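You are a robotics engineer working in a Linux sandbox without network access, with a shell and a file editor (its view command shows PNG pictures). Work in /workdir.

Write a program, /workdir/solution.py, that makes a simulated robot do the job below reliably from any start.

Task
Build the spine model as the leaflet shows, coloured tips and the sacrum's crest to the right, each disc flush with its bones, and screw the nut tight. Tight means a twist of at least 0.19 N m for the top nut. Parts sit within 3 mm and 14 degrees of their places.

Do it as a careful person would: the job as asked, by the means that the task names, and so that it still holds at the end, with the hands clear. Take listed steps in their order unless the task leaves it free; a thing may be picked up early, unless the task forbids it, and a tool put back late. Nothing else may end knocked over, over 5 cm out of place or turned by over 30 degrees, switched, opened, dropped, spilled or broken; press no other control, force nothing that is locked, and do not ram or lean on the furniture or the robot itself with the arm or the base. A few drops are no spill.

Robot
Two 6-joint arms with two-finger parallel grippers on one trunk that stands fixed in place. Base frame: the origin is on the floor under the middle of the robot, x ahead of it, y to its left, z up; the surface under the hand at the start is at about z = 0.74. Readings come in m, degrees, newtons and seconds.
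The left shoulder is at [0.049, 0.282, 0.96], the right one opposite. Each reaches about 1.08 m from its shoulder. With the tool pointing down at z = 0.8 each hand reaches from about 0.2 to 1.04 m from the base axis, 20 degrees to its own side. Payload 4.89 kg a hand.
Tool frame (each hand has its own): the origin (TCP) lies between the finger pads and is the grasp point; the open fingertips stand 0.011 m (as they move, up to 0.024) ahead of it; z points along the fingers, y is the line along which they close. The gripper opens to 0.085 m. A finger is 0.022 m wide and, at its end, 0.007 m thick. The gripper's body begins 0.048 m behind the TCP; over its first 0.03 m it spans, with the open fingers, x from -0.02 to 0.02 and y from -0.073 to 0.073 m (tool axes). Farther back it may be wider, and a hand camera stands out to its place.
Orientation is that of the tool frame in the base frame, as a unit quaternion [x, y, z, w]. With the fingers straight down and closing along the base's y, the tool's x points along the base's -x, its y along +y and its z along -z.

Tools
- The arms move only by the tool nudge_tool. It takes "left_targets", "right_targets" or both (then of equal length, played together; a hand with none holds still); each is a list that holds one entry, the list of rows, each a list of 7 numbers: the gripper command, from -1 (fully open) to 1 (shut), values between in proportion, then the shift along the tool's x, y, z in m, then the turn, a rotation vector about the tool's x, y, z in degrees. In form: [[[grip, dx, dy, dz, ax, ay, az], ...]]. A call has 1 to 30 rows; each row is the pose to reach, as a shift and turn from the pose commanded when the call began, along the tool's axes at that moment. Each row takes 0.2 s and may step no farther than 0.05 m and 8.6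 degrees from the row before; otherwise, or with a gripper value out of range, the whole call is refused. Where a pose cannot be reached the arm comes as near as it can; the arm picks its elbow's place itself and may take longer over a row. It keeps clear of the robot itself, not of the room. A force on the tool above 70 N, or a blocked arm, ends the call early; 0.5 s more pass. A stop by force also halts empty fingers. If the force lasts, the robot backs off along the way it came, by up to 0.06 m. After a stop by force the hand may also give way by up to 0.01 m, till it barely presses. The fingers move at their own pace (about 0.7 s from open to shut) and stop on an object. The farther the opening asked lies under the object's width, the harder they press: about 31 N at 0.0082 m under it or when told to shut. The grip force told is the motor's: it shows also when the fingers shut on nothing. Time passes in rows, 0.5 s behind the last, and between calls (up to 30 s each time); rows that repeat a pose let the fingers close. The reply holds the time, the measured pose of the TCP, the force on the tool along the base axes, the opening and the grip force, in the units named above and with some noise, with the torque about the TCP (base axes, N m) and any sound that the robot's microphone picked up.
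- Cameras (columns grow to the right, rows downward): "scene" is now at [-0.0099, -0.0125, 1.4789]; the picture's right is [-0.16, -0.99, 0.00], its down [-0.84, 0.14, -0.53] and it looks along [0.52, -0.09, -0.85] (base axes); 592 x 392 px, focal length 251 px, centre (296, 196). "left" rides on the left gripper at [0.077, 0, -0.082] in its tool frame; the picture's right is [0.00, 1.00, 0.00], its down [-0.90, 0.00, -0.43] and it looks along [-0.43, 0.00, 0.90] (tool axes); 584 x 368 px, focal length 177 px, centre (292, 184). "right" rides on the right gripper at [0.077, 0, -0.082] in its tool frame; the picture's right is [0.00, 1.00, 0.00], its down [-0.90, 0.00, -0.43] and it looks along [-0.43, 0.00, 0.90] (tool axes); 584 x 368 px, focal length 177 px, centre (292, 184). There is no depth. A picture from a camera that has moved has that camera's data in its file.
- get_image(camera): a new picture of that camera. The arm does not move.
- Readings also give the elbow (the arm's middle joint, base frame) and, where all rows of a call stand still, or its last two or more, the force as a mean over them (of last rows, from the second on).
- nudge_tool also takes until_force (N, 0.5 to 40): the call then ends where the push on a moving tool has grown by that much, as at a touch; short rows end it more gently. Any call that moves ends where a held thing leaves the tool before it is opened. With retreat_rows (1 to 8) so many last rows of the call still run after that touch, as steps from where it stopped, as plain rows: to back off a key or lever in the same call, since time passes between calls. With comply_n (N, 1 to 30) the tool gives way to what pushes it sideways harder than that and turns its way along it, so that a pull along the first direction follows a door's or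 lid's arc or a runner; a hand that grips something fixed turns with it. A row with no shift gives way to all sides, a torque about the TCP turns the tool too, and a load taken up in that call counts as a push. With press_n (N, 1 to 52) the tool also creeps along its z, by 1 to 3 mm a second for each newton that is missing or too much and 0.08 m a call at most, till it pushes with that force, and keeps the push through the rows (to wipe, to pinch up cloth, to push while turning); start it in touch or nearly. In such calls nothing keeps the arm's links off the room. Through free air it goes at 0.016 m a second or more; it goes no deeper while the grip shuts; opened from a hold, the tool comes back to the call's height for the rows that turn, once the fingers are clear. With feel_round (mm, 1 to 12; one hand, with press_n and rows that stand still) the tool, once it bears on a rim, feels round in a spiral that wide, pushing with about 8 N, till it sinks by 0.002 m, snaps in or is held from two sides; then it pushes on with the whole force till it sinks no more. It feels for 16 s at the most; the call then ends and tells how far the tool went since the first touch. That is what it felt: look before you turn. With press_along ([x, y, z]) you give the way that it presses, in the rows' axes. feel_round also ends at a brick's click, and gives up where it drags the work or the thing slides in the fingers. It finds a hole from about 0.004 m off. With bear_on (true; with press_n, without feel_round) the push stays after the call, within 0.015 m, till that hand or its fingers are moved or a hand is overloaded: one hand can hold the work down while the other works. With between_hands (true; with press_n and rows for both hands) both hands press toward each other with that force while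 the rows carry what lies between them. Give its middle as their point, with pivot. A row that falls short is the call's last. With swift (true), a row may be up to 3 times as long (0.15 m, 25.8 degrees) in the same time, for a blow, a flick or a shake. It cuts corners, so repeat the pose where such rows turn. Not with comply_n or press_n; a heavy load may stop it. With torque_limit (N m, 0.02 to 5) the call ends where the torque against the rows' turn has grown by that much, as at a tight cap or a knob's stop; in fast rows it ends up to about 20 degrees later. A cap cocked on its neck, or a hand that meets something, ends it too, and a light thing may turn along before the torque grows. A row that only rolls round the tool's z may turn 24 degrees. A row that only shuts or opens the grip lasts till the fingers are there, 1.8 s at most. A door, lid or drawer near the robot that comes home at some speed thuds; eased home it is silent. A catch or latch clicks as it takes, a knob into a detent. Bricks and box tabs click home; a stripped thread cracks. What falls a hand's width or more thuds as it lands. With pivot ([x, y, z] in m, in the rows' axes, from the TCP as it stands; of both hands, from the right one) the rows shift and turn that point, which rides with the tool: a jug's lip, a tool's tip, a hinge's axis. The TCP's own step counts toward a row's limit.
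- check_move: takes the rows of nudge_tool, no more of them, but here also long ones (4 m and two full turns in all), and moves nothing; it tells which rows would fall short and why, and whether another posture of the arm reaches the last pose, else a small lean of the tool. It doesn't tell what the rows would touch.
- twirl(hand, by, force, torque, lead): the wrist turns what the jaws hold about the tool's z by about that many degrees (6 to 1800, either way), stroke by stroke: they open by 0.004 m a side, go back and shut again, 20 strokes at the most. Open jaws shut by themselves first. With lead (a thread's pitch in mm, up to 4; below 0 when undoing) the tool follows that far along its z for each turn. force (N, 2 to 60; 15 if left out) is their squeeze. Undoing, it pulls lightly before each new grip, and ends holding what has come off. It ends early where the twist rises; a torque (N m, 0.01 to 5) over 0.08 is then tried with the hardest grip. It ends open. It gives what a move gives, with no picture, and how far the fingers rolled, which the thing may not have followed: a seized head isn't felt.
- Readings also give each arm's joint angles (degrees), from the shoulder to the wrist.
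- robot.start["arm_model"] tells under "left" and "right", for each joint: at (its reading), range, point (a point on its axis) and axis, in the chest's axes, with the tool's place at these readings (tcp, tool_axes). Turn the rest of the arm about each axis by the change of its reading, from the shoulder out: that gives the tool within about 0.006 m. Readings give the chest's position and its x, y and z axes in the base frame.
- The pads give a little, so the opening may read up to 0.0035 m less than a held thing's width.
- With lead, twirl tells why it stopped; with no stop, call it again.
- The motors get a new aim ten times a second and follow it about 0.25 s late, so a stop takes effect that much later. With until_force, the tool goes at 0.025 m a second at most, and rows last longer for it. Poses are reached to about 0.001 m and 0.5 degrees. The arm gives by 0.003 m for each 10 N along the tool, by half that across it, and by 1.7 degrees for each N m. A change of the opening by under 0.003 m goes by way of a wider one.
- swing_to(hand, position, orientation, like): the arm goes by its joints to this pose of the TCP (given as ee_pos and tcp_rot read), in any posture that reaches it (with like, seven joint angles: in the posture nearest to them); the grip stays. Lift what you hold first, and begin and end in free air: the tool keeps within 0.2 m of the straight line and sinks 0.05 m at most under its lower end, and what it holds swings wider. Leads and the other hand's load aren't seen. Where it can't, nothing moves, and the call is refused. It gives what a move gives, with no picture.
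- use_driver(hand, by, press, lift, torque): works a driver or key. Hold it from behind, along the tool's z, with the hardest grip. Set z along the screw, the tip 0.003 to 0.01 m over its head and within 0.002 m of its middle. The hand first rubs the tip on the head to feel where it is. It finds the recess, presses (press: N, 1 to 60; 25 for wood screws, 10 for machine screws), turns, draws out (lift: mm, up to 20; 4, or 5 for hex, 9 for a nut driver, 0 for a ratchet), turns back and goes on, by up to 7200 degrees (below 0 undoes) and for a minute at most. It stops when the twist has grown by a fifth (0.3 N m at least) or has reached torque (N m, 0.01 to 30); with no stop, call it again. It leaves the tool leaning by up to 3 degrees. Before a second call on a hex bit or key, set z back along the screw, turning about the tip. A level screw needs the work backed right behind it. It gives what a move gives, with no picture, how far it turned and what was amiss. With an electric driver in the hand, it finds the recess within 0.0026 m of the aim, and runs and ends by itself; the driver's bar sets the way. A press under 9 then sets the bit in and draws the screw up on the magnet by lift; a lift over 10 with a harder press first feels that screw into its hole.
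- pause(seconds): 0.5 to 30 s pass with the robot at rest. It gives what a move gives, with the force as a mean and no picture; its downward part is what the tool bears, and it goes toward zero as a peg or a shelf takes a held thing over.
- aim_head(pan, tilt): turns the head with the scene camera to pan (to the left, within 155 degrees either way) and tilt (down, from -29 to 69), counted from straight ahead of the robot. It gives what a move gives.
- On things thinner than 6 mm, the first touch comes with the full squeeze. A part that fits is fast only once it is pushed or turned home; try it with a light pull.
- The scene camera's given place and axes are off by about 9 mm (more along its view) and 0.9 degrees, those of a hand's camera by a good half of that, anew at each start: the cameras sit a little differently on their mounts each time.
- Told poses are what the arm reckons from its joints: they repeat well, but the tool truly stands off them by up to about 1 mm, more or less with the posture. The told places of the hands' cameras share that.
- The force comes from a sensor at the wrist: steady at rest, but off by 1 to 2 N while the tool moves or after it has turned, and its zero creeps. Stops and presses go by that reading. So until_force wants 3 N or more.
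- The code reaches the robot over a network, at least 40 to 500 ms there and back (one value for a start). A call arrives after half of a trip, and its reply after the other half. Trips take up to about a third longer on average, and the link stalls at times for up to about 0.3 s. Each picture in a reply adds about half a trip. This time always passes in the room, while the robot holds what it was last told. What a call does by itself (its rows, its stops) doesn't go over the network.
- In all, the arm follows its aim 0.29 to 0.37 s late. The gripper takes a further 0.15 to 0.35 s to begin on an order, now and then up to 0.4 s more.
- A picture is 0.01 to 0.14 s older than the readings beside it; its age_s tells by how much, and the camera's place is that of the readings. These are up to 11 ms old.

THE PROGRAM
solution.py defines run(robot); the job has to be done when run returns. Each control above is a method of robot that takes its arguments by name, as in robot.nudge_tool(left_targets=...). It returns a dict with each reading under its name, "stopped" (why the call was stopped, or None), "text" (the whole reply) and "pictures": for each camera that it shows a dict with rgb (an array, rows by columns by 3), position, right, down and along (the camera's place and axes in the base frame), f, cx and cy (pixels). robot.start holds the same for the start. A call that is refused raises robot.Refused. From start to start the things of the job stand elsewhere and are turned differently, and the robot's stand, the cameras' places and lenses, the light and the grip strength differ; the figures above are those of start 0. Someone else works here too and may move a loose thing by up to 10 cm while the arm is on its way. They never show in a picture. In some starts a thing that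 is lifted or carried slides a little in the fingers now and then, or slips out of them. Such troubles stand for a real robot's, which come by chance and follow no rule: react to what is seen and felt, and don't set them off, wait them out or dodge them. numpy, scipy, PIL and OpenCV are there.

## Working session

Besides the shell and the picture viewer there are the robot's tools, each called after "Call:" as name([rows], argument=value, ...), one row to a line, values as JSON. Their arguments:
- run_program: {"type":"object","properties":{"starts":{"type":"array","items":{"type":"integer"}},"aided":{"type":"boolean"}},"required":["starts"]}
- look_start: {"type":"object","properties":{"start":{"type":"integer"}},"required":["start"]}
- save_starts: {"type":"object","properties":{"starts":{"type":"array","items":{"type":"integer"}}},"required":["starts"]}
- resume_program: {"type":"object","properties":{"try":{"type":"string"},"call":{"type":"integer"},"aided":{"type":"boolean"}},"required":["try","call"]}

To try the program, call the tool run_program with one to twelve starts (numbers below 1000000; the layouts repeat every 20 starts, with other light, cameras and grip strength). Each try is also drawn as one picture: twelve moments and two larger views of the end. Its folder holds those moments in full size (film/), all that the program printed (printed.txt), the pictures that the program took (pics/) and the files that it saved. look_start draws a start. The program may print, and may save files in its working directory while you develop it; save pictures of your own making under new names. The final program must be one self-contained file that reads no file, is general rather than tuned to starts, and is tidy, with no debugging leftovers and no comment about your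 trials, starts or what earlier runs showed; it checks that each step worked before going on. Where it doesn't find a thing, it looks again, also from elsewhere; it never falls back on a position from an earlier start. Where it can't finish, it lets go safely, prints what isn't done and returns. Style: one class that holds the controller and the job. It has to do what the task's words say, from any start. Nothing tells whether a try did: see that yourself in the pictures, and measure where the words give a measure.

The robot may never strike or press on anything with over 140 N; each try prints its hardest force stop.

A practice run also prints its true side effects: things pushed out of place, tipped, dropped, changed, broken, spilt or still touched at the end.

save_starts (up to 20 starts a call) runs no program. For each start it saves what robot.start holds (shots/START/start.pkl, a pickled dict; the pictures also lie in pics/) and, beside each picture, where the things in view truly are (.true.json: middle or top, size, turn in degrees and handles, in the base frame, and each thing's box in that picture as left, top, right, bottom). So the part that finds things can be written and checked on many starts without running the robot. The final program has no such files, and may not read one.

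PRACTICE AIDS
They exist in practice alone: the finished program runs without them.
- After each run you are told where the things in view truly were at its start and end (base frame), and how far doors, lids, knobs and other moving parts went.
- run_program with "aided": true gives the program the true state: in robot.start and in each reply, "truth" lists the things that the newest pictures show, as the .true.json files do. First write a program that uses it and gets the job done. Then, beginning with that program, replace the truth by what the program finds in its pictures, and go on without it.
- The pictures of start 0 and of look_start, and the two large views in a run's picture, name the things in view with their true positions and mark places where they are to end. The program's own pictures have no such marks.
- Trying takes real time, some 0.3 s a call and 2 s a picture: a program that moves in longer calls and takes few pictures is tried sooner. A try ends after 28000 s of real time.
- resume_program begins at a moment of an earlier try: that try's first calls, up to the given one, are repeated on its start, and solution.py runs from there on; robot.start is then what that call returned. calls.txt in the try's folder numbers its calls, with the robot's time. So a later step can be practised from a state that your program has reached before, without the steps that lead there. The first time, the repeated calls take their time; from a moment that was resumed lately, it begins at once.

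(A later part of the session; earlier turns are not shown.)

```bash
cd /workdir && ls && wc -l src/*.py && cat dev/build.sh && cat dev/ed.py && cat src/e_builder.py
```

```text
dev
pics
runs
shots
solution.py
src
src_013
src_018
src_020
start0
tab.py
  120 src/a_geometry.py
  330 src/b_shapes.py
  183 src/c_vision.py
  186 src/d_search.py
  750 src/e_builder.py
   21 src/z_debug.py
 1590 total
#!/bin/bash
cd /workdir; cat src/[a-y]_*.py > dev/spine.py
if [ "$1" = final ]; then cp dev/spine.py solution.py; fi
if [ "$1" = debug ]; then cat dev/spine.py src/z_debug.py > solution.py; fi
def sub(f,*pairs):
    f='/workdir/src/'+[x for x in __import__('os').listdir('/workdir/src') if x.startswith(f+'_')][0]
    s=open(f).read()
    for a,b in zip(pairs[::2],pairs[1::2]):
        if isinstance(a,tuple):
            assert s.count(a[0])==1,(a,s.count(a[0])); i=s.index(a[0]); j=s.index(a[1],i+1); s=s[:i]+b+s[j:]
        else:
            assert s.count(a)==1,(f,a,s.count(a)); s=s.replace(a,b)
    open(f,'w').write(s)
# --------------------------------------------------------------------------------------- job

# Heading, lean and the lens's place over the board for the left hand; the right one mirrors them.
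SURVEY = [(180, 12, (0, 0.15, 0.42)), (180, 0, (-0.12, 0.17, 0.24)), (90, -15, (-0.1, 0.36, 0.24)),
          (180, 15, (0.08, 0.2, 0.27)), (-90, 30, (0.06, 0.3, 0.25)), (-75, 45, (0.1, 0.14, 0.3))]
DETOURS = [[], [(0.45, 0.2, 1.15)], [(0.32, 0.3, 1.05)], [(0.55, 0.45, 1.2)]]
SAFE_HEIGHT = 1.09
HOVER = 0.07
LONGEST_SLIDE = 0.045
LAST_RESORT = 22
NUT_TORQUE, TIGHT, NUT_PITCH = 0.3, 0.2, 1.0
SEEN = 0.43


class SpineBuilder:
    """A step that fails raises RuntimeError; the part is then put down or found, and tried anew."""

    def __init__(self, robot):
        self.robot = robot
        self.state = robot.start
        self.aim = {hand: self.told(hand) for hand in SIDES}
        self.opening = dict.fromkeys(SIDES, WIDE_OPEN)
        self.mounts = {camera: Record(pose=np.eye(4), gain=None) for camera in (*SIDES, "scene")}
        self.board = self.stand = None
        self.fixtures, self.loose, self.stack = [], [], []
        self.hand = "right"
        self.load = None
        self.tried = Counter()
        self.unseen = 0

    # ---- moving

    def told(self, hand):
        pose = shift(self.state[hand + "_ee_pos"])
        pose[:3, :3] = Rotation.from_quat(self.state[hand + "_tcp_rot"]).as_matrix()
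        return pose

    @property
    def tool(self):
        return self.aim[self.hand]

    @property
    def width(self):
        return self.state[self.hand + "_grip_width"]

    @property
    def due(self):
        return LEAFLET[len(self.stack)]

    def rest(self):
        """Lets the arm come to a stand, and takes out part of what it is off its aim."""
        self.state = self.robot.pause(seconds=0.5)
        self.aim[self.hand] = shift(0.2 * (self.told(self.hand) - self.tool)[:3, 3]) @ self.tool
        self.check_grip()

    def holds_load(self):
        return self.load and self.width > self.load.width / 2

    def check_grip(self):
        if self.load and not self.holds_load():
            raise RuntimeError(f"the {self.load.shape.name} has left the fingers")

    def rows(self, poses):
        rows, before = [], np.zeros(3)
        for pose in poses:
            step = inverse(self.tool) @ pose
            twist = turn_of(step)
            if length(twist - before) > 180:
                twist *= 1 - 360 / length(twist)
            rows.append(np.r_[1 - 2 * self.opening[self.hand] / WIDE_OPEN, step[:3, 3], twist].tolist())
            before = twist
        return {self.hand + "_targets": [rows]}

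    def follow(self, poses, force=None):
        """Runs through the poses; with a force, tells whether a touch ended the move."""
        guard, count = ({"until_force": force}, 30) if force else ({}, 20)
        for first in range(0, len(poses), count):
            chunk = poses[first:first + count]
            self.state = self.robot.nudge_tool(**self.rows(chunk), **guard)
            stop = self.state["stopped"]
            short = length((self.told(self.hand) - chunk[-1])[:3, 3]) > 0.012
            self.aim[self.hand] = self.told(self.hand) if stop else chunk[-1]
            self.check_grip()
            if stop and force:
                return True
            if stop or short:
                raise RuntimeError(stop or "the arm fell short")
        return False

    def glide(self, goal, pace=0.025, force=None):
        start = self.tool
        way, twist = goal[:3, 3] - start[:3, 3], turn_of(inverse(start) @ goal)
        count = int(max(length(way) / pace, length(twist) / 6)) + 1
        return self.follow([shift(way * share) @ start @ spin(twist * share)
                            for share in np.arange(1, count + 1) / count], force)

        self.opening[self.hand] = min(opening, WIDE_OPEN)
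        self.follow([self.tool])

    def rise(self, height=SAFE_HEIGHT):
        self.glide(lifted(self.hand, self.tool, height))

    def routes(self, goal, above):
        """Ways to the goal, from the direct one to ones that rise, go round and come down again."""
        hand, start = self.hand, self.tool
        heights = [above] + [height for height in (0.9, 0.98, 1.06, 1.12, 1.2) if height > above]
        for detour, height, straight in product(DETOURS, heights, (True, False)):
            stops = [lifted(hand, start, height), *(mirrored(hand, at(DOWN, place)) for place in detour),
                     lifted(hand, goal, height)]
            legs = [np.linspace(start, stops[0], 40),
                    *(sweep(hand, *ends, straight) for ends in zip(stops, stops[1:])),
                    np.linspace(stops[-1], goal, 40)]
            yield [pose for leg in legs for pose in paced(leg)]

    def travel(self, goal, above=0.0):
        """Takes the hand and its load to the goal by the first way that keeps clear of everything."""
        hand, points = self.hand, self.obstacles(self.hand)
        width = max(self.width, self.opening[hand])
        ends = [(pose, self.gap(hand, pose, width, points, self.load)) for pose in (self.tool, goal)]
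        lowest = min(self.tool[2, 3], goal[2, 3], TABLE_HEIGHT + 0.11) - 0.008

        def clear(pose):
            need = min(0.03, *(0.7 * gap + 0.25 * apart(pose, end) for end, gap in ends))
            gap = self.gap(hand, pose, width, points, self.load)
            return gap >= min(need, 1.5 * need) - MM and pose[2, 3] > lowest

        for route in self.routes(goal, above):
            joints = [joints_for(hand, pose, slack=4) for pose in [self.tool] + route]
            if any(angles is None for angles in joints) or abs(np.diff(joints, axis=0)).max(initial=0) > 40:
                continue
            if all(map(clear, route)) and self.reaches(route):
                self.follow(route)
                return
        raise RuntimeError("no clear way for the arm")

    def reaches(self, poses):
        """Asks the robot whether its own body is in the way."""
        poses = poses[::-1][::len(poses) // 30 + 1][::-1]
        return not poses or "fall short" not in self.robot.check_move(**self.rows(poses))["text"]

    def park(self):
        self.travel(PARKED[self.hand])

    def use(self, hand):
        if hand != self.hand:
            self.park()
            self.hand = hand

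    # ---- room

    def obstacles(self, hand, but=None):
        """Points on everything that the arm has to keep off."""
        clouds = [apply(thing.pose, thing.shape.skin) for thing in self.things() if thing is not but]
        return np.concatenate([parked_arm("left" if hand == "right" else "right"), *self.fixtures, *clouds])

    def things(self):
        return ([self.stand, *self.stack] if self.stand else []) + self.loose

    def gap(self, hand, tool, width, points, load=None):
        """The least distance from the points to the arm, the hand and its load, or the table to the wrist."""
        joints = joints_for(hand, tool, slack=4)
        if joints is None:
            return -1.0
        links = posture(hand, joints)[1]
        near = apply(inverse(tool), points)
        near = near[(abs(near - [0.02, 0, -0.06]) < [0.115, 0.11, 0.175 if load else 0.12]).all(1)]
        lowest = min(links[..., 2].min() - 0.05, apply(tool, BULGES)[:, 2].min())
        gaps = [link_gap(links, points[points[:, 2] > links[..., 2].min() - 0.1]),
                box_gap(hand_boxes(round(width, 3)), near),
                box_gap(CAMERA_BOX, apply(inverse(CAMERA), near)),
                lowest - TABLE_HEIGHT - BOARD_THICKNESS]
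        if load:
            gaps.append(box_gap(load.shape.boxes, apply(inverse(load.in_hand), near)))
        return min(gaps)

    # ---- seeing

    def view_of(self, camera, picture):
        axes = np.c_[picture["right"], picture["down"], picture["along"]]
        told = shift(picture["position"])
        told[:3, :3] = Rotation.from_matrix(axes).as_matrix()
        view = Record(raw=picture["rgb"], told=told, mount=self.mounts[camera], tool=self.told(self.hand),
                      focal=picture["f"], centre=np.array([picture["cx"], picture["cy"]]) - 0.5, screens=[])
        if camera in SIDES:
            view.screens.append((None, view.tool, hand_boxes(round(self.width, 3))[:11]))
        rows, columns = view.raw.shape[:2]
        rays = (grid(np.arange(2, rows, 4), np.arange(2, columns, 4))[..., ::-1] - view.centre) / view.focal
        shown = unhidden(view, apply(eye(view), np.insert(rays, 2, 1, axis=2).reshape(-1, 3)))
        view.sight = cv2.resize(np.float32(shown).reshape(rays.shape[:2]), (columns, rows))
        view.screens += [(thing.shape, thing.pose, thing.shape.boxes) for thing in self.things()]
        if self.load:
            view.screens.append((self.load.shape, view.tool @ self.load.in_hand, self.load.shape.boxes))
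        develop(view)
        return view

    def look(self):
        self.rest()
        return self.view_of(self.hand, self.robot.get_image(camera=self.hand)["pictures"][self.hand])

    def look_from(self, places):
        """A view from each (heading, lean, place of the lens) that the hand in use can get to."""
        if not self.load:
            self.opening[self.hand] = WIDE_OPEN
        for heading, lean, place in places:
            pose = shift(place) @ leaning(heading, lean) @ shift(-LENS)
            if self.gap(self.hand, pose, WIDE_OPEN, self.obstacles(self.hand), self.load) > 0.01:
                with suppress(RuntimeError):
                    self.travel(pose)
                    yield self.look()

    def look_round(self, offset=(0, 0, 0)):
        """Views of the whole board from both hands; they keep above the rod while it is not known."""
        views, stand = [], self.stand
        if not stand:
            self.rise()
        for hand in sorted(SIDES, key=lambda name: name != self.hand)[:1 if self.load else 2]:
            self.use(hand)
            side = SIDES[hand]
            for heading, lean, place in SURVEY:
                place = apply(self.board.pose, np.add(place, offset) * [1, side, 1])
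                if not self.stand:
                    place[2] = max(place[2], SAFE_HEIGHT + (0.14 if self.load else 0.09))
                views += self.look_from([(heading * side, lean, place)])
                if views and self.mounts[hand].gain is None:
                    balance(views[-1:], self.board)
                if views and not self.stand and not self.stack:
                    self.stand = next((thing_at(STAND, levelled(pose, self.board.pose[2, 3]))
                                       for pose in spot(views, STAND, self.board, [np.eye(4)], 0.6)), None)
        self.stand = stand
        if len(views) < 3:
            raise RuntimeError("the hands cannot look over the board")
        return views

    def locate_board(self):
        for head in (None, (0, 55), (25, 50), (-25, 50)):
            if head:
                self.robot.aim_head(pan=head[0], tilt=head[1])
            view = self.view_of("scene", self.robot.get_image(camera="scene")["pictures"]["scene"])
            balance([view])
            share, pose = find_board([view])
            if share > 0.25:
                self.board = thing_at(BOARD, pose)
                return
        raise RuntimeError("the kit's board is not in sight")

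    def survey(self):
        """Finds the board, the stand and the parts, and from them how the hand cameras sit."""
        for self.hand in SIDES:
            self.rise()
            self.park()
        self.locate_board()
        views = self.board.views = self.look_round()
        self.board.pose = find_board(views)[1]
        for hand in SIDES:
            balance([view for view in views if view.mount is self.mounts[hand]], self.board)
        for view in views:
            del view.screens[1:]
        mounts = [(self.mounts[hand], (5, 5, 5, 0.5, 0.5, 0.5)) for hand in SIDES]
        fit(views, [(self.board, (10, 10, 2, 0.01, 0.01, 3))] + mounts, (8, 6, 4, 3, 2, 1.5))
        self.fixtures = [find_leaflet(views, self.board, aside) for aside in (0, -0.55)]
        self.fixtures.append(apply(self.board.pose, BOARD_PEG))
        self.identify(views)
        flat = [thing for thing in (self.board, *self.things()) if tilt_of(thing.pose) < 0.5]
        fit(views, [(thing, (3, 3, 3, 0.02, 0.02, 3)) for thing in flat] + mounts, (2, 2, 1.5, 1.5))
        self.board.pose[2, 3] = np.median([thing.pose[2, 3] for thing in flat])
        for thing in self.things():
            thing.pose = measure(views, thing.shape, thing.pose, self.board).pose

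    def missing(self):
        wanted = [STAND] + LEAFLET[len(self.stack):]
        for thing in filter(None, (self.stand, self.load, *self.loose)):
            wanted.remove(thing.shape)
        return wanted

    def is_new(self, thing):
        return not any(overlap(thing, other) for other in self.things())

    def is_foreign(self, thing):
        """Whether it has lain beside the board from the beginning, and so is none of this kit."""
        beside = abs(apply(inverse(self.board.pose), thing.pose[:3, 3])[:2]) - BOARD_HALF
        return beside.max() > 0.04 and support(self.board.views, thing)[0] > 0.7 * thing.score

    def identify(self, views, thorough=False):
        """Looks in the views for whatever has no known place; if thorough, also for fallen parts."""
        for shape in {shape.name: shape for shape in self.missing()}.values():
            roughs = spot(views, shape, self.board, [np.eye(4), *(shape.rests if thorough else ())])
            if thorough and self.stand and shape is self.due and shape is not NUT:
                roughs = [*roughs, self.stand.pose @ shift(UP * SQUARE_TOP)]
            found = []
            for rough in roughs:
                if self.is_new(thing_at(shape, rough)):
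                    found.append(measure(views, shape, rough, self.board))
                if not thorough and sum(thing.score > 0.65 for thing in found) >= self.missing().count(shape):
                    break
            for thing in sorted(found, key=lambda thing: -thing.score):
< truncated lines 330-486 >
...ape.name}")
        return pick

    def resting_place(self):
        """A free place on the board for the load, from which it is easily taken on towards the rod."""
        load, hand, points = self.load, self.hand, self.obstacles(self.hand)
        shape, grasp, rests = load.shape, load.origin.grasp, []
        for rest in grasp.rests:
            low, high = box_round(apply(rest, shape.vertices))
            rests.append(at(rest, -np.r_[(low + high)[:2] / 2, low[2]]))
        places = points_of(*(np.arange(0.03 - half, half - 0.029, 0.02) for half in BOARD_HALF), [0])
        places, others = apply(self.board.pose, places), cKDTree(points[points[:, 2] < 0.9, :2])
        room = others.query(places[:, :2])[0] - np.ptp(shape.vertices, axis=0)[:2].min() / 2
        choices = list(self.choices(shape))
        enough = grasp.cost + (3 if grasp.exact else 15)
        best = Record(cost=np.inf)
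        while room.max() > 0 and best.cost > enough:
            place = places[room.argmax()]
            room[length(places - place) < 0.035] = 0
            enough += 0.3
            for rest, yaw in product(rests, range(0, 360, 30)):
                pose = at(turn("z", yaw), place) @ rest
                skin = apply(pose, shape.skin)
                clear = others.query(skin[:, :2])[0].min()
                overhangs = (floor_under(self.board, skin) < place[2] - MM).any()
                cramped = max(0.025 - clear, 0) * 100 + 2 * overhangs
                tool = pose @ inverse(load.in_hand)
                option = clear > 0.004 and self.access(hand, tool, load.width, points, pose)
                if option and option.cost + cramped < best.cost:
                    option.cost += cramped + min(self.best_pick(thing_at(shape, pose), choices).cost, 40)
                    best = min(best, option, key=lambda entry: entry.cost)
        return best if best.cost < np.inf else load.origin

    # ---- handling

    def pick_up(self, pick):
        part = pick.part
        self.tried[pick.hand, pick.grasp.kind] += 2
        self.use(pick.hand)
        self.opening[self.hand] = pick.opening
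        planned, views = part.pose, []
        for lift in (pick.way * HOVER + UP * 0.13, pick.way * HOVER):
            self.travel(shift(lift) @ pick.tool)
            views.append(self.look())
            self.keep_track(views[-1], but=part)
        part.pose = measure(part.views + views, part.shape, part.pose, self.board).pose
        fit(views[-1:], [(part, (2, 2, 0.3, 0.05, 0.05, 1))], (3, 2, 1.5))
        if support(views[-1:], part)[0] < SEEN:
            self.forget([part])
            raise RuntimeError(f"the {part.shape.name} does not lie as expected")
        if part.shape is NUT:
            part.pose = part.pose @ turn("z", -yaw_of(inverse(planned) @ part.pose))
        change = inverse(planned) @ part.pose
        if length(change[:3, 3]) > 0.004 or length(turn_of(change)) > 6:
            part.views = part.views + views
            raise RuntimeError(f"the {part.shape.name} lies differently from what was planned for")
        self.tried[pick.hand, pick.grasp.kind] += 2
        tool = part.pose @ inverse(planned) @ pick.tool
        top = (part.shape.vertices - pick.grasp.centre) @ part.pose[2, :3]
        self.glide(shift(pick.way * min(top.max() + 0.022, HOVER)) @ tool)
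        self.glide(tool, 0.005, force=6)
        if length(self.tool[:3, 3] - tool[:3, 3]) > 2.5 * MM:
            self.glide(shift(pick.way * HOVER) @ tool)
            self.forget([part])
            raise RuntimeError(f"the hand met something on its way down to the {part.shape.name}")
        self.set_grip(0)
        self.forget([part])
        if abs(self.width - pick.grasp.width) > (0.005 if pick.grasp.exact else pick.grasp.width / 2):
            raise RuntimeError(f"the fingers have not shut to the {part.shape.name}'s width")
        self.load = Record(shape=part.shape, in_hand=inverse(self.told(self.hand)) @ part.pose,
                           width=self.width, origin=pick)
        self.glide(shift(pick.way * 0.015) @ self.tool, 0.008)
        self.glide(shift(pick.way * HOVER) @ tool)

    def let_go(self, opening):
        self.load = None
        self.set_grip(opening)

    def put_down(self):
        """Lowers the load on a free place, or else on the one it came from, till it touches."""
        if not self.stand:
            self.identify(self.look_round())
        load, place = self.load, self.resting_place()
        try:
            self.travel(shift(place.way * HOVER) @ place.tool)
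        except RuntimeError:
            place = load.origin
            self.travel(shift(place.way * HOVER) @ place.tool)
        self.glide(place.tool, 0.003, force=5)
        pose = self.tool @ load.in_hand
        self.let_go(place.opening)
        self.glide(shift(place.way * HOVER) @ place.tool)
        views = [self.look()]
        found = measure(views, load.shape, pose, self.board)
        if found.score > SEEN:
            found.views = views
            self.loose.append(found)

    def over_rod(self, height, yaw):
        """The tool's pose that puts the load's lower end on the rod's axis at this height."""
        return self.stand.pose @ shift(UP * height) @ turn("z", yaw) @ inverse(self.load.in_hand)

    def lookouts(self, hand, above, width, points):
        """Poses turned like this one from which the camera sees the rod to either side of the load."""
        lens, across = apply(above, LENS), above[:3, 1]
        ahead = np.cross(UP, across) * np.sign(above[2, 0] - 0.2)
        to_tip = apply(self.stand.pose, UP * ROD_TOP) - lens
        for side in (-1, 1):
            poses = (shift(to_tip + to_tip[2] * (aside * side * across + back * ahead - UP)) @ above
                     for aside, back in ((0.6, 0.5), (0.35, 0.55), (0.6, 0.3)))
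            yield from islice((pose for pose in poses if self.gap(hand, pose, width, points) > 0.01), 1)

    def line_up(self, yaw):
        """Measures rod and load with the carrying hand's camera and stops just over the rod's tip.

        It returns the height on the rod down to which the hand can take the load."""
        views = []
        above = self.over_rod(ROD_TOP + 0.018, yaw)
        poses = self.lookouts(self.hand, above, self.width, self.obstacles(self.hand))
        for pose in sorted(poses, key=lambda pose: apart(pose, self.tool)):
            self.travel(pose, above=pose[2, 3])
            views.append(self.look())
        stand = thing_at(STAND, self.stand.pose)
        fit(views, [(stand, (3, 3, 0.1, 0.1, 0.1, 0.5))], (6, 4, 3, 2, 1.5, 1.5))
        if support(views, stand)[0] < SEEN:
            self.stand = None
            raise RuntimeError("the stand is not where it was")
        stand.pose = levelled(stand.pose @ shift(UP * SQUARE_TOP), self.stand.pose[2, 3])
        self.place_stand(stand)
        load, steady = self.load, self.check_load(views[-1])
        slide = self.descent(self.hand, load.shape, inverse(load.in_hand), load.width, yaw, 0.003)
        if not steady or slide > LONGEST_SLIDE + 0.015:
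            raise RuntimeError(f"the {load.shape.name} has shifted in the fingers")
        self.glide(self.over_rod(ROD_TOP + 0.018, yaw))
        self.glide(self.over_rod(ROD_TOP + 0.004, yaw), 0.003, force=4)
        return self.seat(yaw)[2, 3] + max(slide, 1.5 * MM)

    def load_on_stand(self):
        return (inverse(self.stand.pose) @ self.tool @ self.load.in_hand)[:3, 3]

    def height_on_rod(self):
        return self.load_on_stand()[2]

    def slide_along_rod(self, height, force):
        """Moves the load up or down the rod, and tells whether it got there."""
        goal = shift(UP * (height - self.height_on_rod())) @ self.tool
        for _ in range(6):
            if not self.glide(goal, 0.005, force) or abs(self.height_on_rod() - height) < 0.006:
                return True
            self.set_grip(self.load.width - 2.5 * MM)  # a light grip lets a cocked part straighten
        return False

    def dip(self, height, yaw, aside=(0, 0, 0)):
        """Lowers the load gently through a height on the rod, and tells whether it touched."""
        steps = (3, *range(3, -9, -1))
        return self.follow([shift(aside) @ self.over_rod(height + step * MM, yaw) for step in steps], force=4)

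    def feel_past(self, height, yaw, pitch, count, depth=7.5 * MM, give=0.0):
        """Lowers the load past a step in the rod, trying places on a spiral till it sinks that deep.

        After each miss the spiral's middle gives way to the side force, by so much for each newton."""
        load, measured, middle = self.load, self.load.in_hand, np.zeros(3)
        for index in range(count):
            load.in_hand = measured @ shift(turn("z", 137.5 * index)[:3, 0] * pitch * np.sqrt(index) - middle)
            self.dip(height, yaw)
            if self.height_on_rod() < height - depth:
                return True
            force = np.clip(self.state[self.hand + "_ft_force"], -3, 3) * [1, 1, 0]
            middle += give * force @ (self.tool @ measured)[:3, :3]
        load.in_hand = measured
        return False

    def thread(self, yaw):
        """Threads the load on the rod, takes it down and leaves it on its seat."""
        load, lowest = self.load, self.line_up(yaw)
        if not self.feel_past(ROD_TOP, yaw, 1.3 * MM, 12):
            raise RuntimeError(f"the {load.shape.name} does not go over the rod's tip")
        self.glide(self.over_rod(SQUARE_TOP + 0.004, yaw), 0.002, force=4)
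        if not self.feel_past(SQUARE_TOP, yaw, 0.25 * MM, 20, give=0.25 * MM):
            raise RuntimeError(f"the {load.shape.name} does not go on the rod's square part")
        if not self.slide_along_rod(min(lowest, self.height_on_rod()), force=9):
            raise RuntimeError(f"the {load.shape.name} jams on the rod")
        self.let_go(load.width + 0.012)
        self.rest()

    def is_seated(self, views):
        """Whether the views show the next part in its place; it then counts as built in."""
        seat = self.stand.pose @ self.seat(0)
        part = thing_at(self.due, seat)
        fit(views, [(part, (0.5, 0.5, 2, 0.1, 0.1, 0.1 if part.shape is NUT else 4))])
        miss = inverse(seat) @ part.pose
        seated = support(views, part)[0] > SEEN and abs(miss[2, 3]) < 3 * MM and abs(yaw_of(miss)) < 12
        if seated:
            part.seat = self.seat(yaw_of(miss))
            self.stack.append(part)
        return seated

    def check_seat(self):
        """Draws the hand back and looks, from up to three sides, whether the part is in its place."""
        top = apply(self.stand.pose @ self.seat(0), UP * self.due.height)
        heading = np.degrees(np.arctan2(self.tool[0, 1], -self.tool[1, 1]))
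        self.rise(max(self.tool[2, 3], top[2]) + 0.04)
        places = ((angle, 40, apply(at(turn("z", angle), top), np.array([-0.11, 0, 0.15])))
                  for angle in heading + np.array([0, 40, -40, 80, -80, 120, -120, 160, -160]))
        views = []
        for view in islice(self.look_from(places), 3):
            views.append(view)
            if self.is_seated(views):
                return
        raise RuntimeError(f"the {self.due.name} is not seen on its seat")

    def screw_on(self, yaw):
        """Sets the nut on the thread, runs it down and tightens it."""
        nut = self.load
        self.line_up(yaw)
        if self.dip(ROD_TOP, yaw, aside=self.tool[:3, 1] * 0.005):  # its rim on the tip tells its height
            nut.in_hand = nut.in_hand @ shift(UP * (ROD_TOP - self.height_on_rod()))
        if not self.feel_past(ROD_TOP, yaw, 0.5 * MM, 30, depth=4.5 * MM):
            raise RuntimeError("the nut does not go on the thread")
        self.let_go(nut.width + 0.008)
        self.tighten()

    def tighten(self):
        """Twirls the nut till the wrist feels the full torque, or the fingers have twice slipped on it."""
        place = apply(self.stand.pose @ self.seat(0), UP * (0.008 + fingertip(self.width)))
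        torques = []
        for _ in range(7):
            self.glide(at(self.tool, place), 0.002, force=6)
            self.state = self.robot.twirl(hand=self.hand, by=900, force=15, torque=NUT_TORQUE, lead=NUT_PITCH)
            self.aim[self.hand] = self.told(self.hand)
            stop = self.state["stopped"] or ""
            slips = map(float, re.findall(r"([\d.]+) N m", stop))
            torques += [NUT_TORQUE] if "torque asked" in stop else slips
            if NUT_TORQUE in torques or sum(torque >= TIGHT for torque in torques) > 1:
                break
        self.set_grip(0.045)
        if max(torques, default=0) < TIGHT:
            raise RuntimeError("the nut does not get tight")

    # ---- the job

    def advance(self):
        """One attempt at the next part: it ends on the rod, or on the board ready for a better grip."""
        self.find()
        shape = self.due
        pick = self.plan(shape)
        self.pick_up(pick)
        steady = self.check_load(self.look()) and pick.grasp.exact and tilt_of(pick.part.pose) < 5
        slide, yaw = self.delivery(self.hand, shape, inverse(self.load.in_hand), self.load.width)
        if not steady or slide > LONGEST_SLIDE + 0.015:
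            self.put_down()
        else:
            fit_on = self.screw_on if shape is NUT else self.thread
            fit_on(yaw)
            self.check_seat()
            self.tried.clear()

    def make_safe(self):
        """Puts down what the hand still holds and lifts it clear."""
        held = self.holds_load()
        on_rod = held and self.stand and length(self.load_on_stand()[:2]) < 0.02
        if held and (not on_rod or self.slide_along_rod(ROD_TOP + 0.018, force=4)):
            self.set_grip(0)
            self.put_down()
        else:
            self.let_go(max(self.opening[self.hand], self.width + 0.012, 0.03))
            self.rise(min(self.tool[2, 3] + HOVER, SAFE_HEIGHT))

    def build(self):
        self.survey()
        attempts, troubled = [], False
        while len(self.stack) < len(LEAFLET):
            attempts.append(len(self.stack))
            if attempts.count(len(self.stack)) > 20:
                raise LookupError(f"the {self.due.name} could not be fitted")
            try:
                if troubled:
                    self.make_safe()
                self.advance()
                troubled = False
            except RuntimeError as trouble:
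                print(f"Trying again: {trouble}.")
                troubled = True

    def run(self):
        try:
            self.build()
            print("The spine model is built and its nut is tight.")
        except (RuntimeError, LookupError, self.robot.Refused) as trouble:
            left = ", ".join(shape.name for shape in LEAFLET[len(self.stack):])
            print(f"Not done, as {trouble}. Still to fit: {left}.")
        with suppress(RuntimeError, self.robot.Refused):
            self.make_safe()
            self.park()


def run(robot):
    SpineBuilder(robot).run()
```

```bash
cd /workdir && sed -n 290,490p src/e_builder.py
```

```text
            found = []
            for rough in roughs:
                if self.is_new(thing_at(shape, rough)):
                    found.append(measure(views, shape, rough, self.board))
                if not thorough and sum(thing.score > 0.65 for thing in found) >= self.missing().count(shape):
                    break
            for thing in sorted(found, key=lambda thing: -thing.score):
                likely = thing.score > SEEN and self.is_new(thing) and not self.is_foreign(thing)
                if likely and shape in self.missing():
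                    thing.views = views
                    if shape is STAND:
                        self.place_stand(thing)
                    else:
                        self.loose.append(thing)
        self.unseen = len(self.missing())

    def place_stand(self, stand):
        self.stand = stand
        for part in self.stack:
            part.pose = stand.pose @ part.seat

    def find(self):
        """Looks again, from other places each time, if a thing is lost or a needed one is unknown."""
        for offset in ((0, 0, 0), (-0.04, 0.12, 0.05), (0.04, -0.08, 0.12), None):
            at_hand = self.stand and any(part.shape is self.due for part in self.loose)
            if at_hand and len(self.missing()) <= self.unseen:
                return
            if offset:
                views = self.look_round(offset)
                self.forget([thing for thing in self.things() if is_gone(views, thing)])
                if self.stand and self.due is not NUT and self.due in self.missing():
                    self.is_seated(views)
                self.identify(views, thorough=True)
        raise LookupError(f"the {self.due.name if self.stand else 'stand'} is nowhere to be seen")

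    def keep_track(self, view, but):
        """Calls for a new look round, once for each thing, if the view does not show it where it was."""
        for thing in (self.stand, *self.loose):
            if thing is not but and not thing.doubted and is_gone([view], thing):
                thing.doubted, self.unseen = True, -1
                raise RuntimeError(f"the {thing.shape.name} is not seen where it was")

    def forget(self, things):
        self.loose = [part for part in self.loose if not any(part is thing for thing in things)]
        if any(self.stand is thing for thing in things):
            self.stand = None

    def check_load(self, view):
        """Measures how the part sits in the fingers, and tells whether it has kept from tilting there."""
        load = self.load
        pivot = view.tool @ shift(0, 0, fingertip(self.width) - 0.006)
        before = view.tool @ load.in_hand
        guesses = [(before, UNTILTED), (before, FREE)]
        guesses += [(shift(-UP * slide * MM) @ pivot @ turn("y", angle) @ inverse(pivot) @ before, FREE)
                    for slide, angle in product((0, 7, 15, 25), (0, 15, -15, 35, -35, 60, -60))]
        best, load.width = 0.4, self.width
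        doubt = 0.1 if load.shape.height > 0.02 else 0.18
        for index, (pose, spread) in enumerate(guesses):
            part = thing_at(load.shape, pose)
            fit([view], [(part, spread)], (8, 6, 4, 3, 2, 1.5, 1.5)[index < 2:])
            score = support([view], part)[0] - doubt * (spread is FREE)
            if score > best:
                best, load.in_hand = score, inverse(view.tool) @ part.pose
            if index and best > 0.6:
                break
        if best <= 0.4:
            raise RuntimeError(f"the {load.shape.name} cannot be made out between the fingers")
        return tilt_of(inverse(before) @ view.tool @ load.in_hand) < 4

    # ---- planning

    def seat(self, yaw):
        """Where the next part belongs, in the stand's frame."""
        return shift(UP * (PLATE_TOP + sum(part.shape.height for part in self.stack))) @ turn("z", yaw)

    def descent(self, hand, shape, hold, width, yaw, margin=0.004):
        """The least height over its seat to which a part so held can be lowered along the rod."""
        points, seat, least = self.obstacles(hand), self.seat(yaw), np.inf
        for lift in [*np.arange(ROD_TOP + 0.04 - seat[2, 3], 0.007, -0.012), 0.006, 0]:
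            tool = shift(UP * lift) @ self.stand.pose @ seat @ hold
            if joints_for(hand, tool) is None or self.gap(hand, tool, width + 0.012, points) < margin:
                break
            if shape is NUT or seat[2, 3] + lift < SQUARE_TOP - 0.008:
                least = lift
        return least

    def delivery(self, hand, shape, hold, width):
        """How far a part so held is left to slide down the rod by itself, and the yaw for that."""
        points, options = self.obstacles(hand), [(np.inf, 0, 0)]
        for yaw in shape.yaws:
            above = self.stand.pose @ shift(UP * (ROD_TOP + 0.04)) @ turn("z", yaw) @ hold
            joints = joints_for(hand, above)
            if joints is None or above[2, 0] < -0.55 or shape is NUT and tilt_of(above @ DOWN) > 8:
                continue
            if len(list(self.lookouts(hand, above, width, points))) == 2:
                options.append((self.descent(hand, shape, hold, width, yaw), abs(joints[5]), yaw))
        return min(options)[::2]

    def access(self, hand, tool, width, points, part):
        """The cheapest way down to a grasp of a part at this pose: its cost, pose, opening and way up."""
        if tool[2, 2] > -0.5 or abs(tool[2, 1]) > 0.75:
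            return None
        way = UP - tool[:3, 1] * tool[2, 1] if tilt_of(part) < 45 else -tool[:3, 2]
        way /= length(way)
        lifts = [way * step for step in (0, 0.015, 0.035, HOVER)]
        lifts += [way * HOVER + UP * step for step in (0.06, 0.13)]
        if any(joints_for(hand, shift(lift) @ tool) is None for lift in lifts):
            return None
        options = []
        for spare, cost in ((0.02, 0), (0.013, 0.7), (0.007, 3)):
            corners = apply(tool, np.concatenate([hand_corners(round(w, 3)) for w in (width, width + spare)]))
            sunk = max((floor_under(self.board, corners) - corners[:, 2]).max() + 0.7 * MM, 0)
            if sunk > 3 * MM:
                continue
            raised = shift(way * sunk) @ tool
            room = min(self.gap(hand, shift(lift) @ raised, width + spare, points)
                       - min(length(lift) / 6, 0.012) for lift in lifts)
            _, aside, height = apply(inverse(self.board.pose), corners).T
            cost += 4 * (np.minimum(abs(aside) - BOARD_HALF[1] - 0.05, 0.055) > height.clip(0)).any()
            if room > -2 * MM:
                cost += 1.5 * sunk / MM + 8 * max(1 - room / 0.01, 0) ** 2
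                options.append(Record(cost=cost, hand=hand, tool=raised, opening=width + spare, way=way))
        return min(options, key=lambda option: option.cost, default=None)

    def choices(self, shape):
        """The hands and grips for a part, each with its cost: low if it can go straight down the rod so."""
        for hand, grasp in product(SIDES, shape.grips):
            slide = self.delivery(hand, shape, grasp.tool, grasp.width)[0] if self.stand else np.inf
            if slide <= LONGEST_SLIDE:
                yield hand, grasp, grasp.cost + max(slide - 0.007, 0) * 100 + 2 * (grasp.lean < 0)
            else:
                yield hand, grasp, grasp.cost + 6 + abs(grasp.lean) / 25

    def best_pick(self, part, choices):
        points = {hand: self.obstacles(hand, but=part) for hand in SIDES}
        best = Record(cost=np.inf)
        for hand, grasp, cost in sorted(choices, key=lambda choice: choice[2]):
            cost += 0.4 * (hand != self.hand) + self.tried[hand, grasp.kind]
            cost += 5 * max(-SIDES[hand] * part.pose[1, 3] - 0.1, 0)
            tool = part.pose @ grasp.tool
            slope = np.degrees(tool[2, 1] - grasp.tool[2, 1])
            for roll in (0, slope.clip(-10, 10))[:1 + (abs(slope) > 5)]:
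                if cost + abs(roll) / 5 < best.cost:
                    pivot = shift(apply(part.pose, grasp.centre))
                    rolled = pivot @ spin(np.cross(UP, tool[:3, 1]) * roll) @ inverse(pivot) @ tool
                    option = self.access(hand, rolled, grasp.width, points[hand], part.pose)
                    if option and option.cost + cost + abs(roll) / 5 < best.cost:
                        best = option
                        best.cost, best.part, best.grasp = option.cost + cost + abs(roll) / 5, part, grasp
        return best

    def plan(self, shape):
        """The best pick of such a part: straight for the rod, or else to put it down more handily."""
        choices = list(self.choices(shape))
        parts = [part for part in self.loose if part.shape is shape]
        picks = [self.best_pick(part, choices) for part in parts]
        for part in parts:
            if min(pick.cost for pick in picks) > LAST_RESORT:
                choices = [(hand, grasp, LAST_RESORT + grasp.cost)
                           for hand, grasp in product(SIDES, makeshifts(part))]
                picks.append(self.best_pick(part, choices))
        pick = min(picks, key=lambda entry: entry.cost)
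        if pick.cost == np.inf:
            raise LookupError(f"no hand can get at the {shape.name}")
        return pick

    def resting_place(self):
        """A free place on the board for the load, from which it is easily taken on towards the rod."""
        load, hand, points = self.load, self.hand, self.obstacles(self.hand)
        shape, grasp, rests = load.shape, load.origin.grasp, []
        for rest in grasp.rests:
            low, high = box_round(apply(rest, shape.vertices))
            rests.append(at(rest, -np.r_[(low + high)[:2] / 2, low[2]]))
        places = points_of(*(np.arange(0.03 - half, half - 0.029, 0.02) for half in BOARD_HALF), [0])
        places, others = apply(self.board.pose, places), cKDTree(points[points[:, 2] < 0.9, :2])
        room = others.query(places[:, :2])[0] - np.ptp(shape.vertices, axis=0)[:2].min() / 2
        choices = list(self.choices(shape))
        enough = grasp.cost + (3 if grasp.exact else 15)
        best = Record(cost=np.inf)
        while room.max() > 0 and best.cost > enough:
            place = places[room.argmax()]
            room[length(places - place) < 0.035] = 0
            enough += 0.3
            for rest, yaw in product(rests, range(0, 360, 30)):
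                pose = at(turn("z", yaw), place) @ rest
                skin = apply(pose, shape.skin)
                clear = others.query(skin[:, :2])[0].min()
                overhangs = (floor_under(self.board, skin) < place[2] - MM).any()
                cramped = max(0.025 - clear, 0) * 100 + 2 * overhangs
                tool = pose @ inverse(load.in_hand)
                option = clear > 0.004 and self.access(hand, tool, load.width, points, pose)
                if option and option.cost + cramped < best.cost:
                    option.cost += cramped + min(self.best_pick(thing_at(shape, pose), choices).cost, 40)
                    best = min(best, option, key=lambda entry: entry.cost)
        return best if best.cost < np.inf else load.origin

    # ---- handling

    def pick_up(self, pick):
        part = pick.part
        self.tried[pick.hand, pick.grasp.kind] += 2
```

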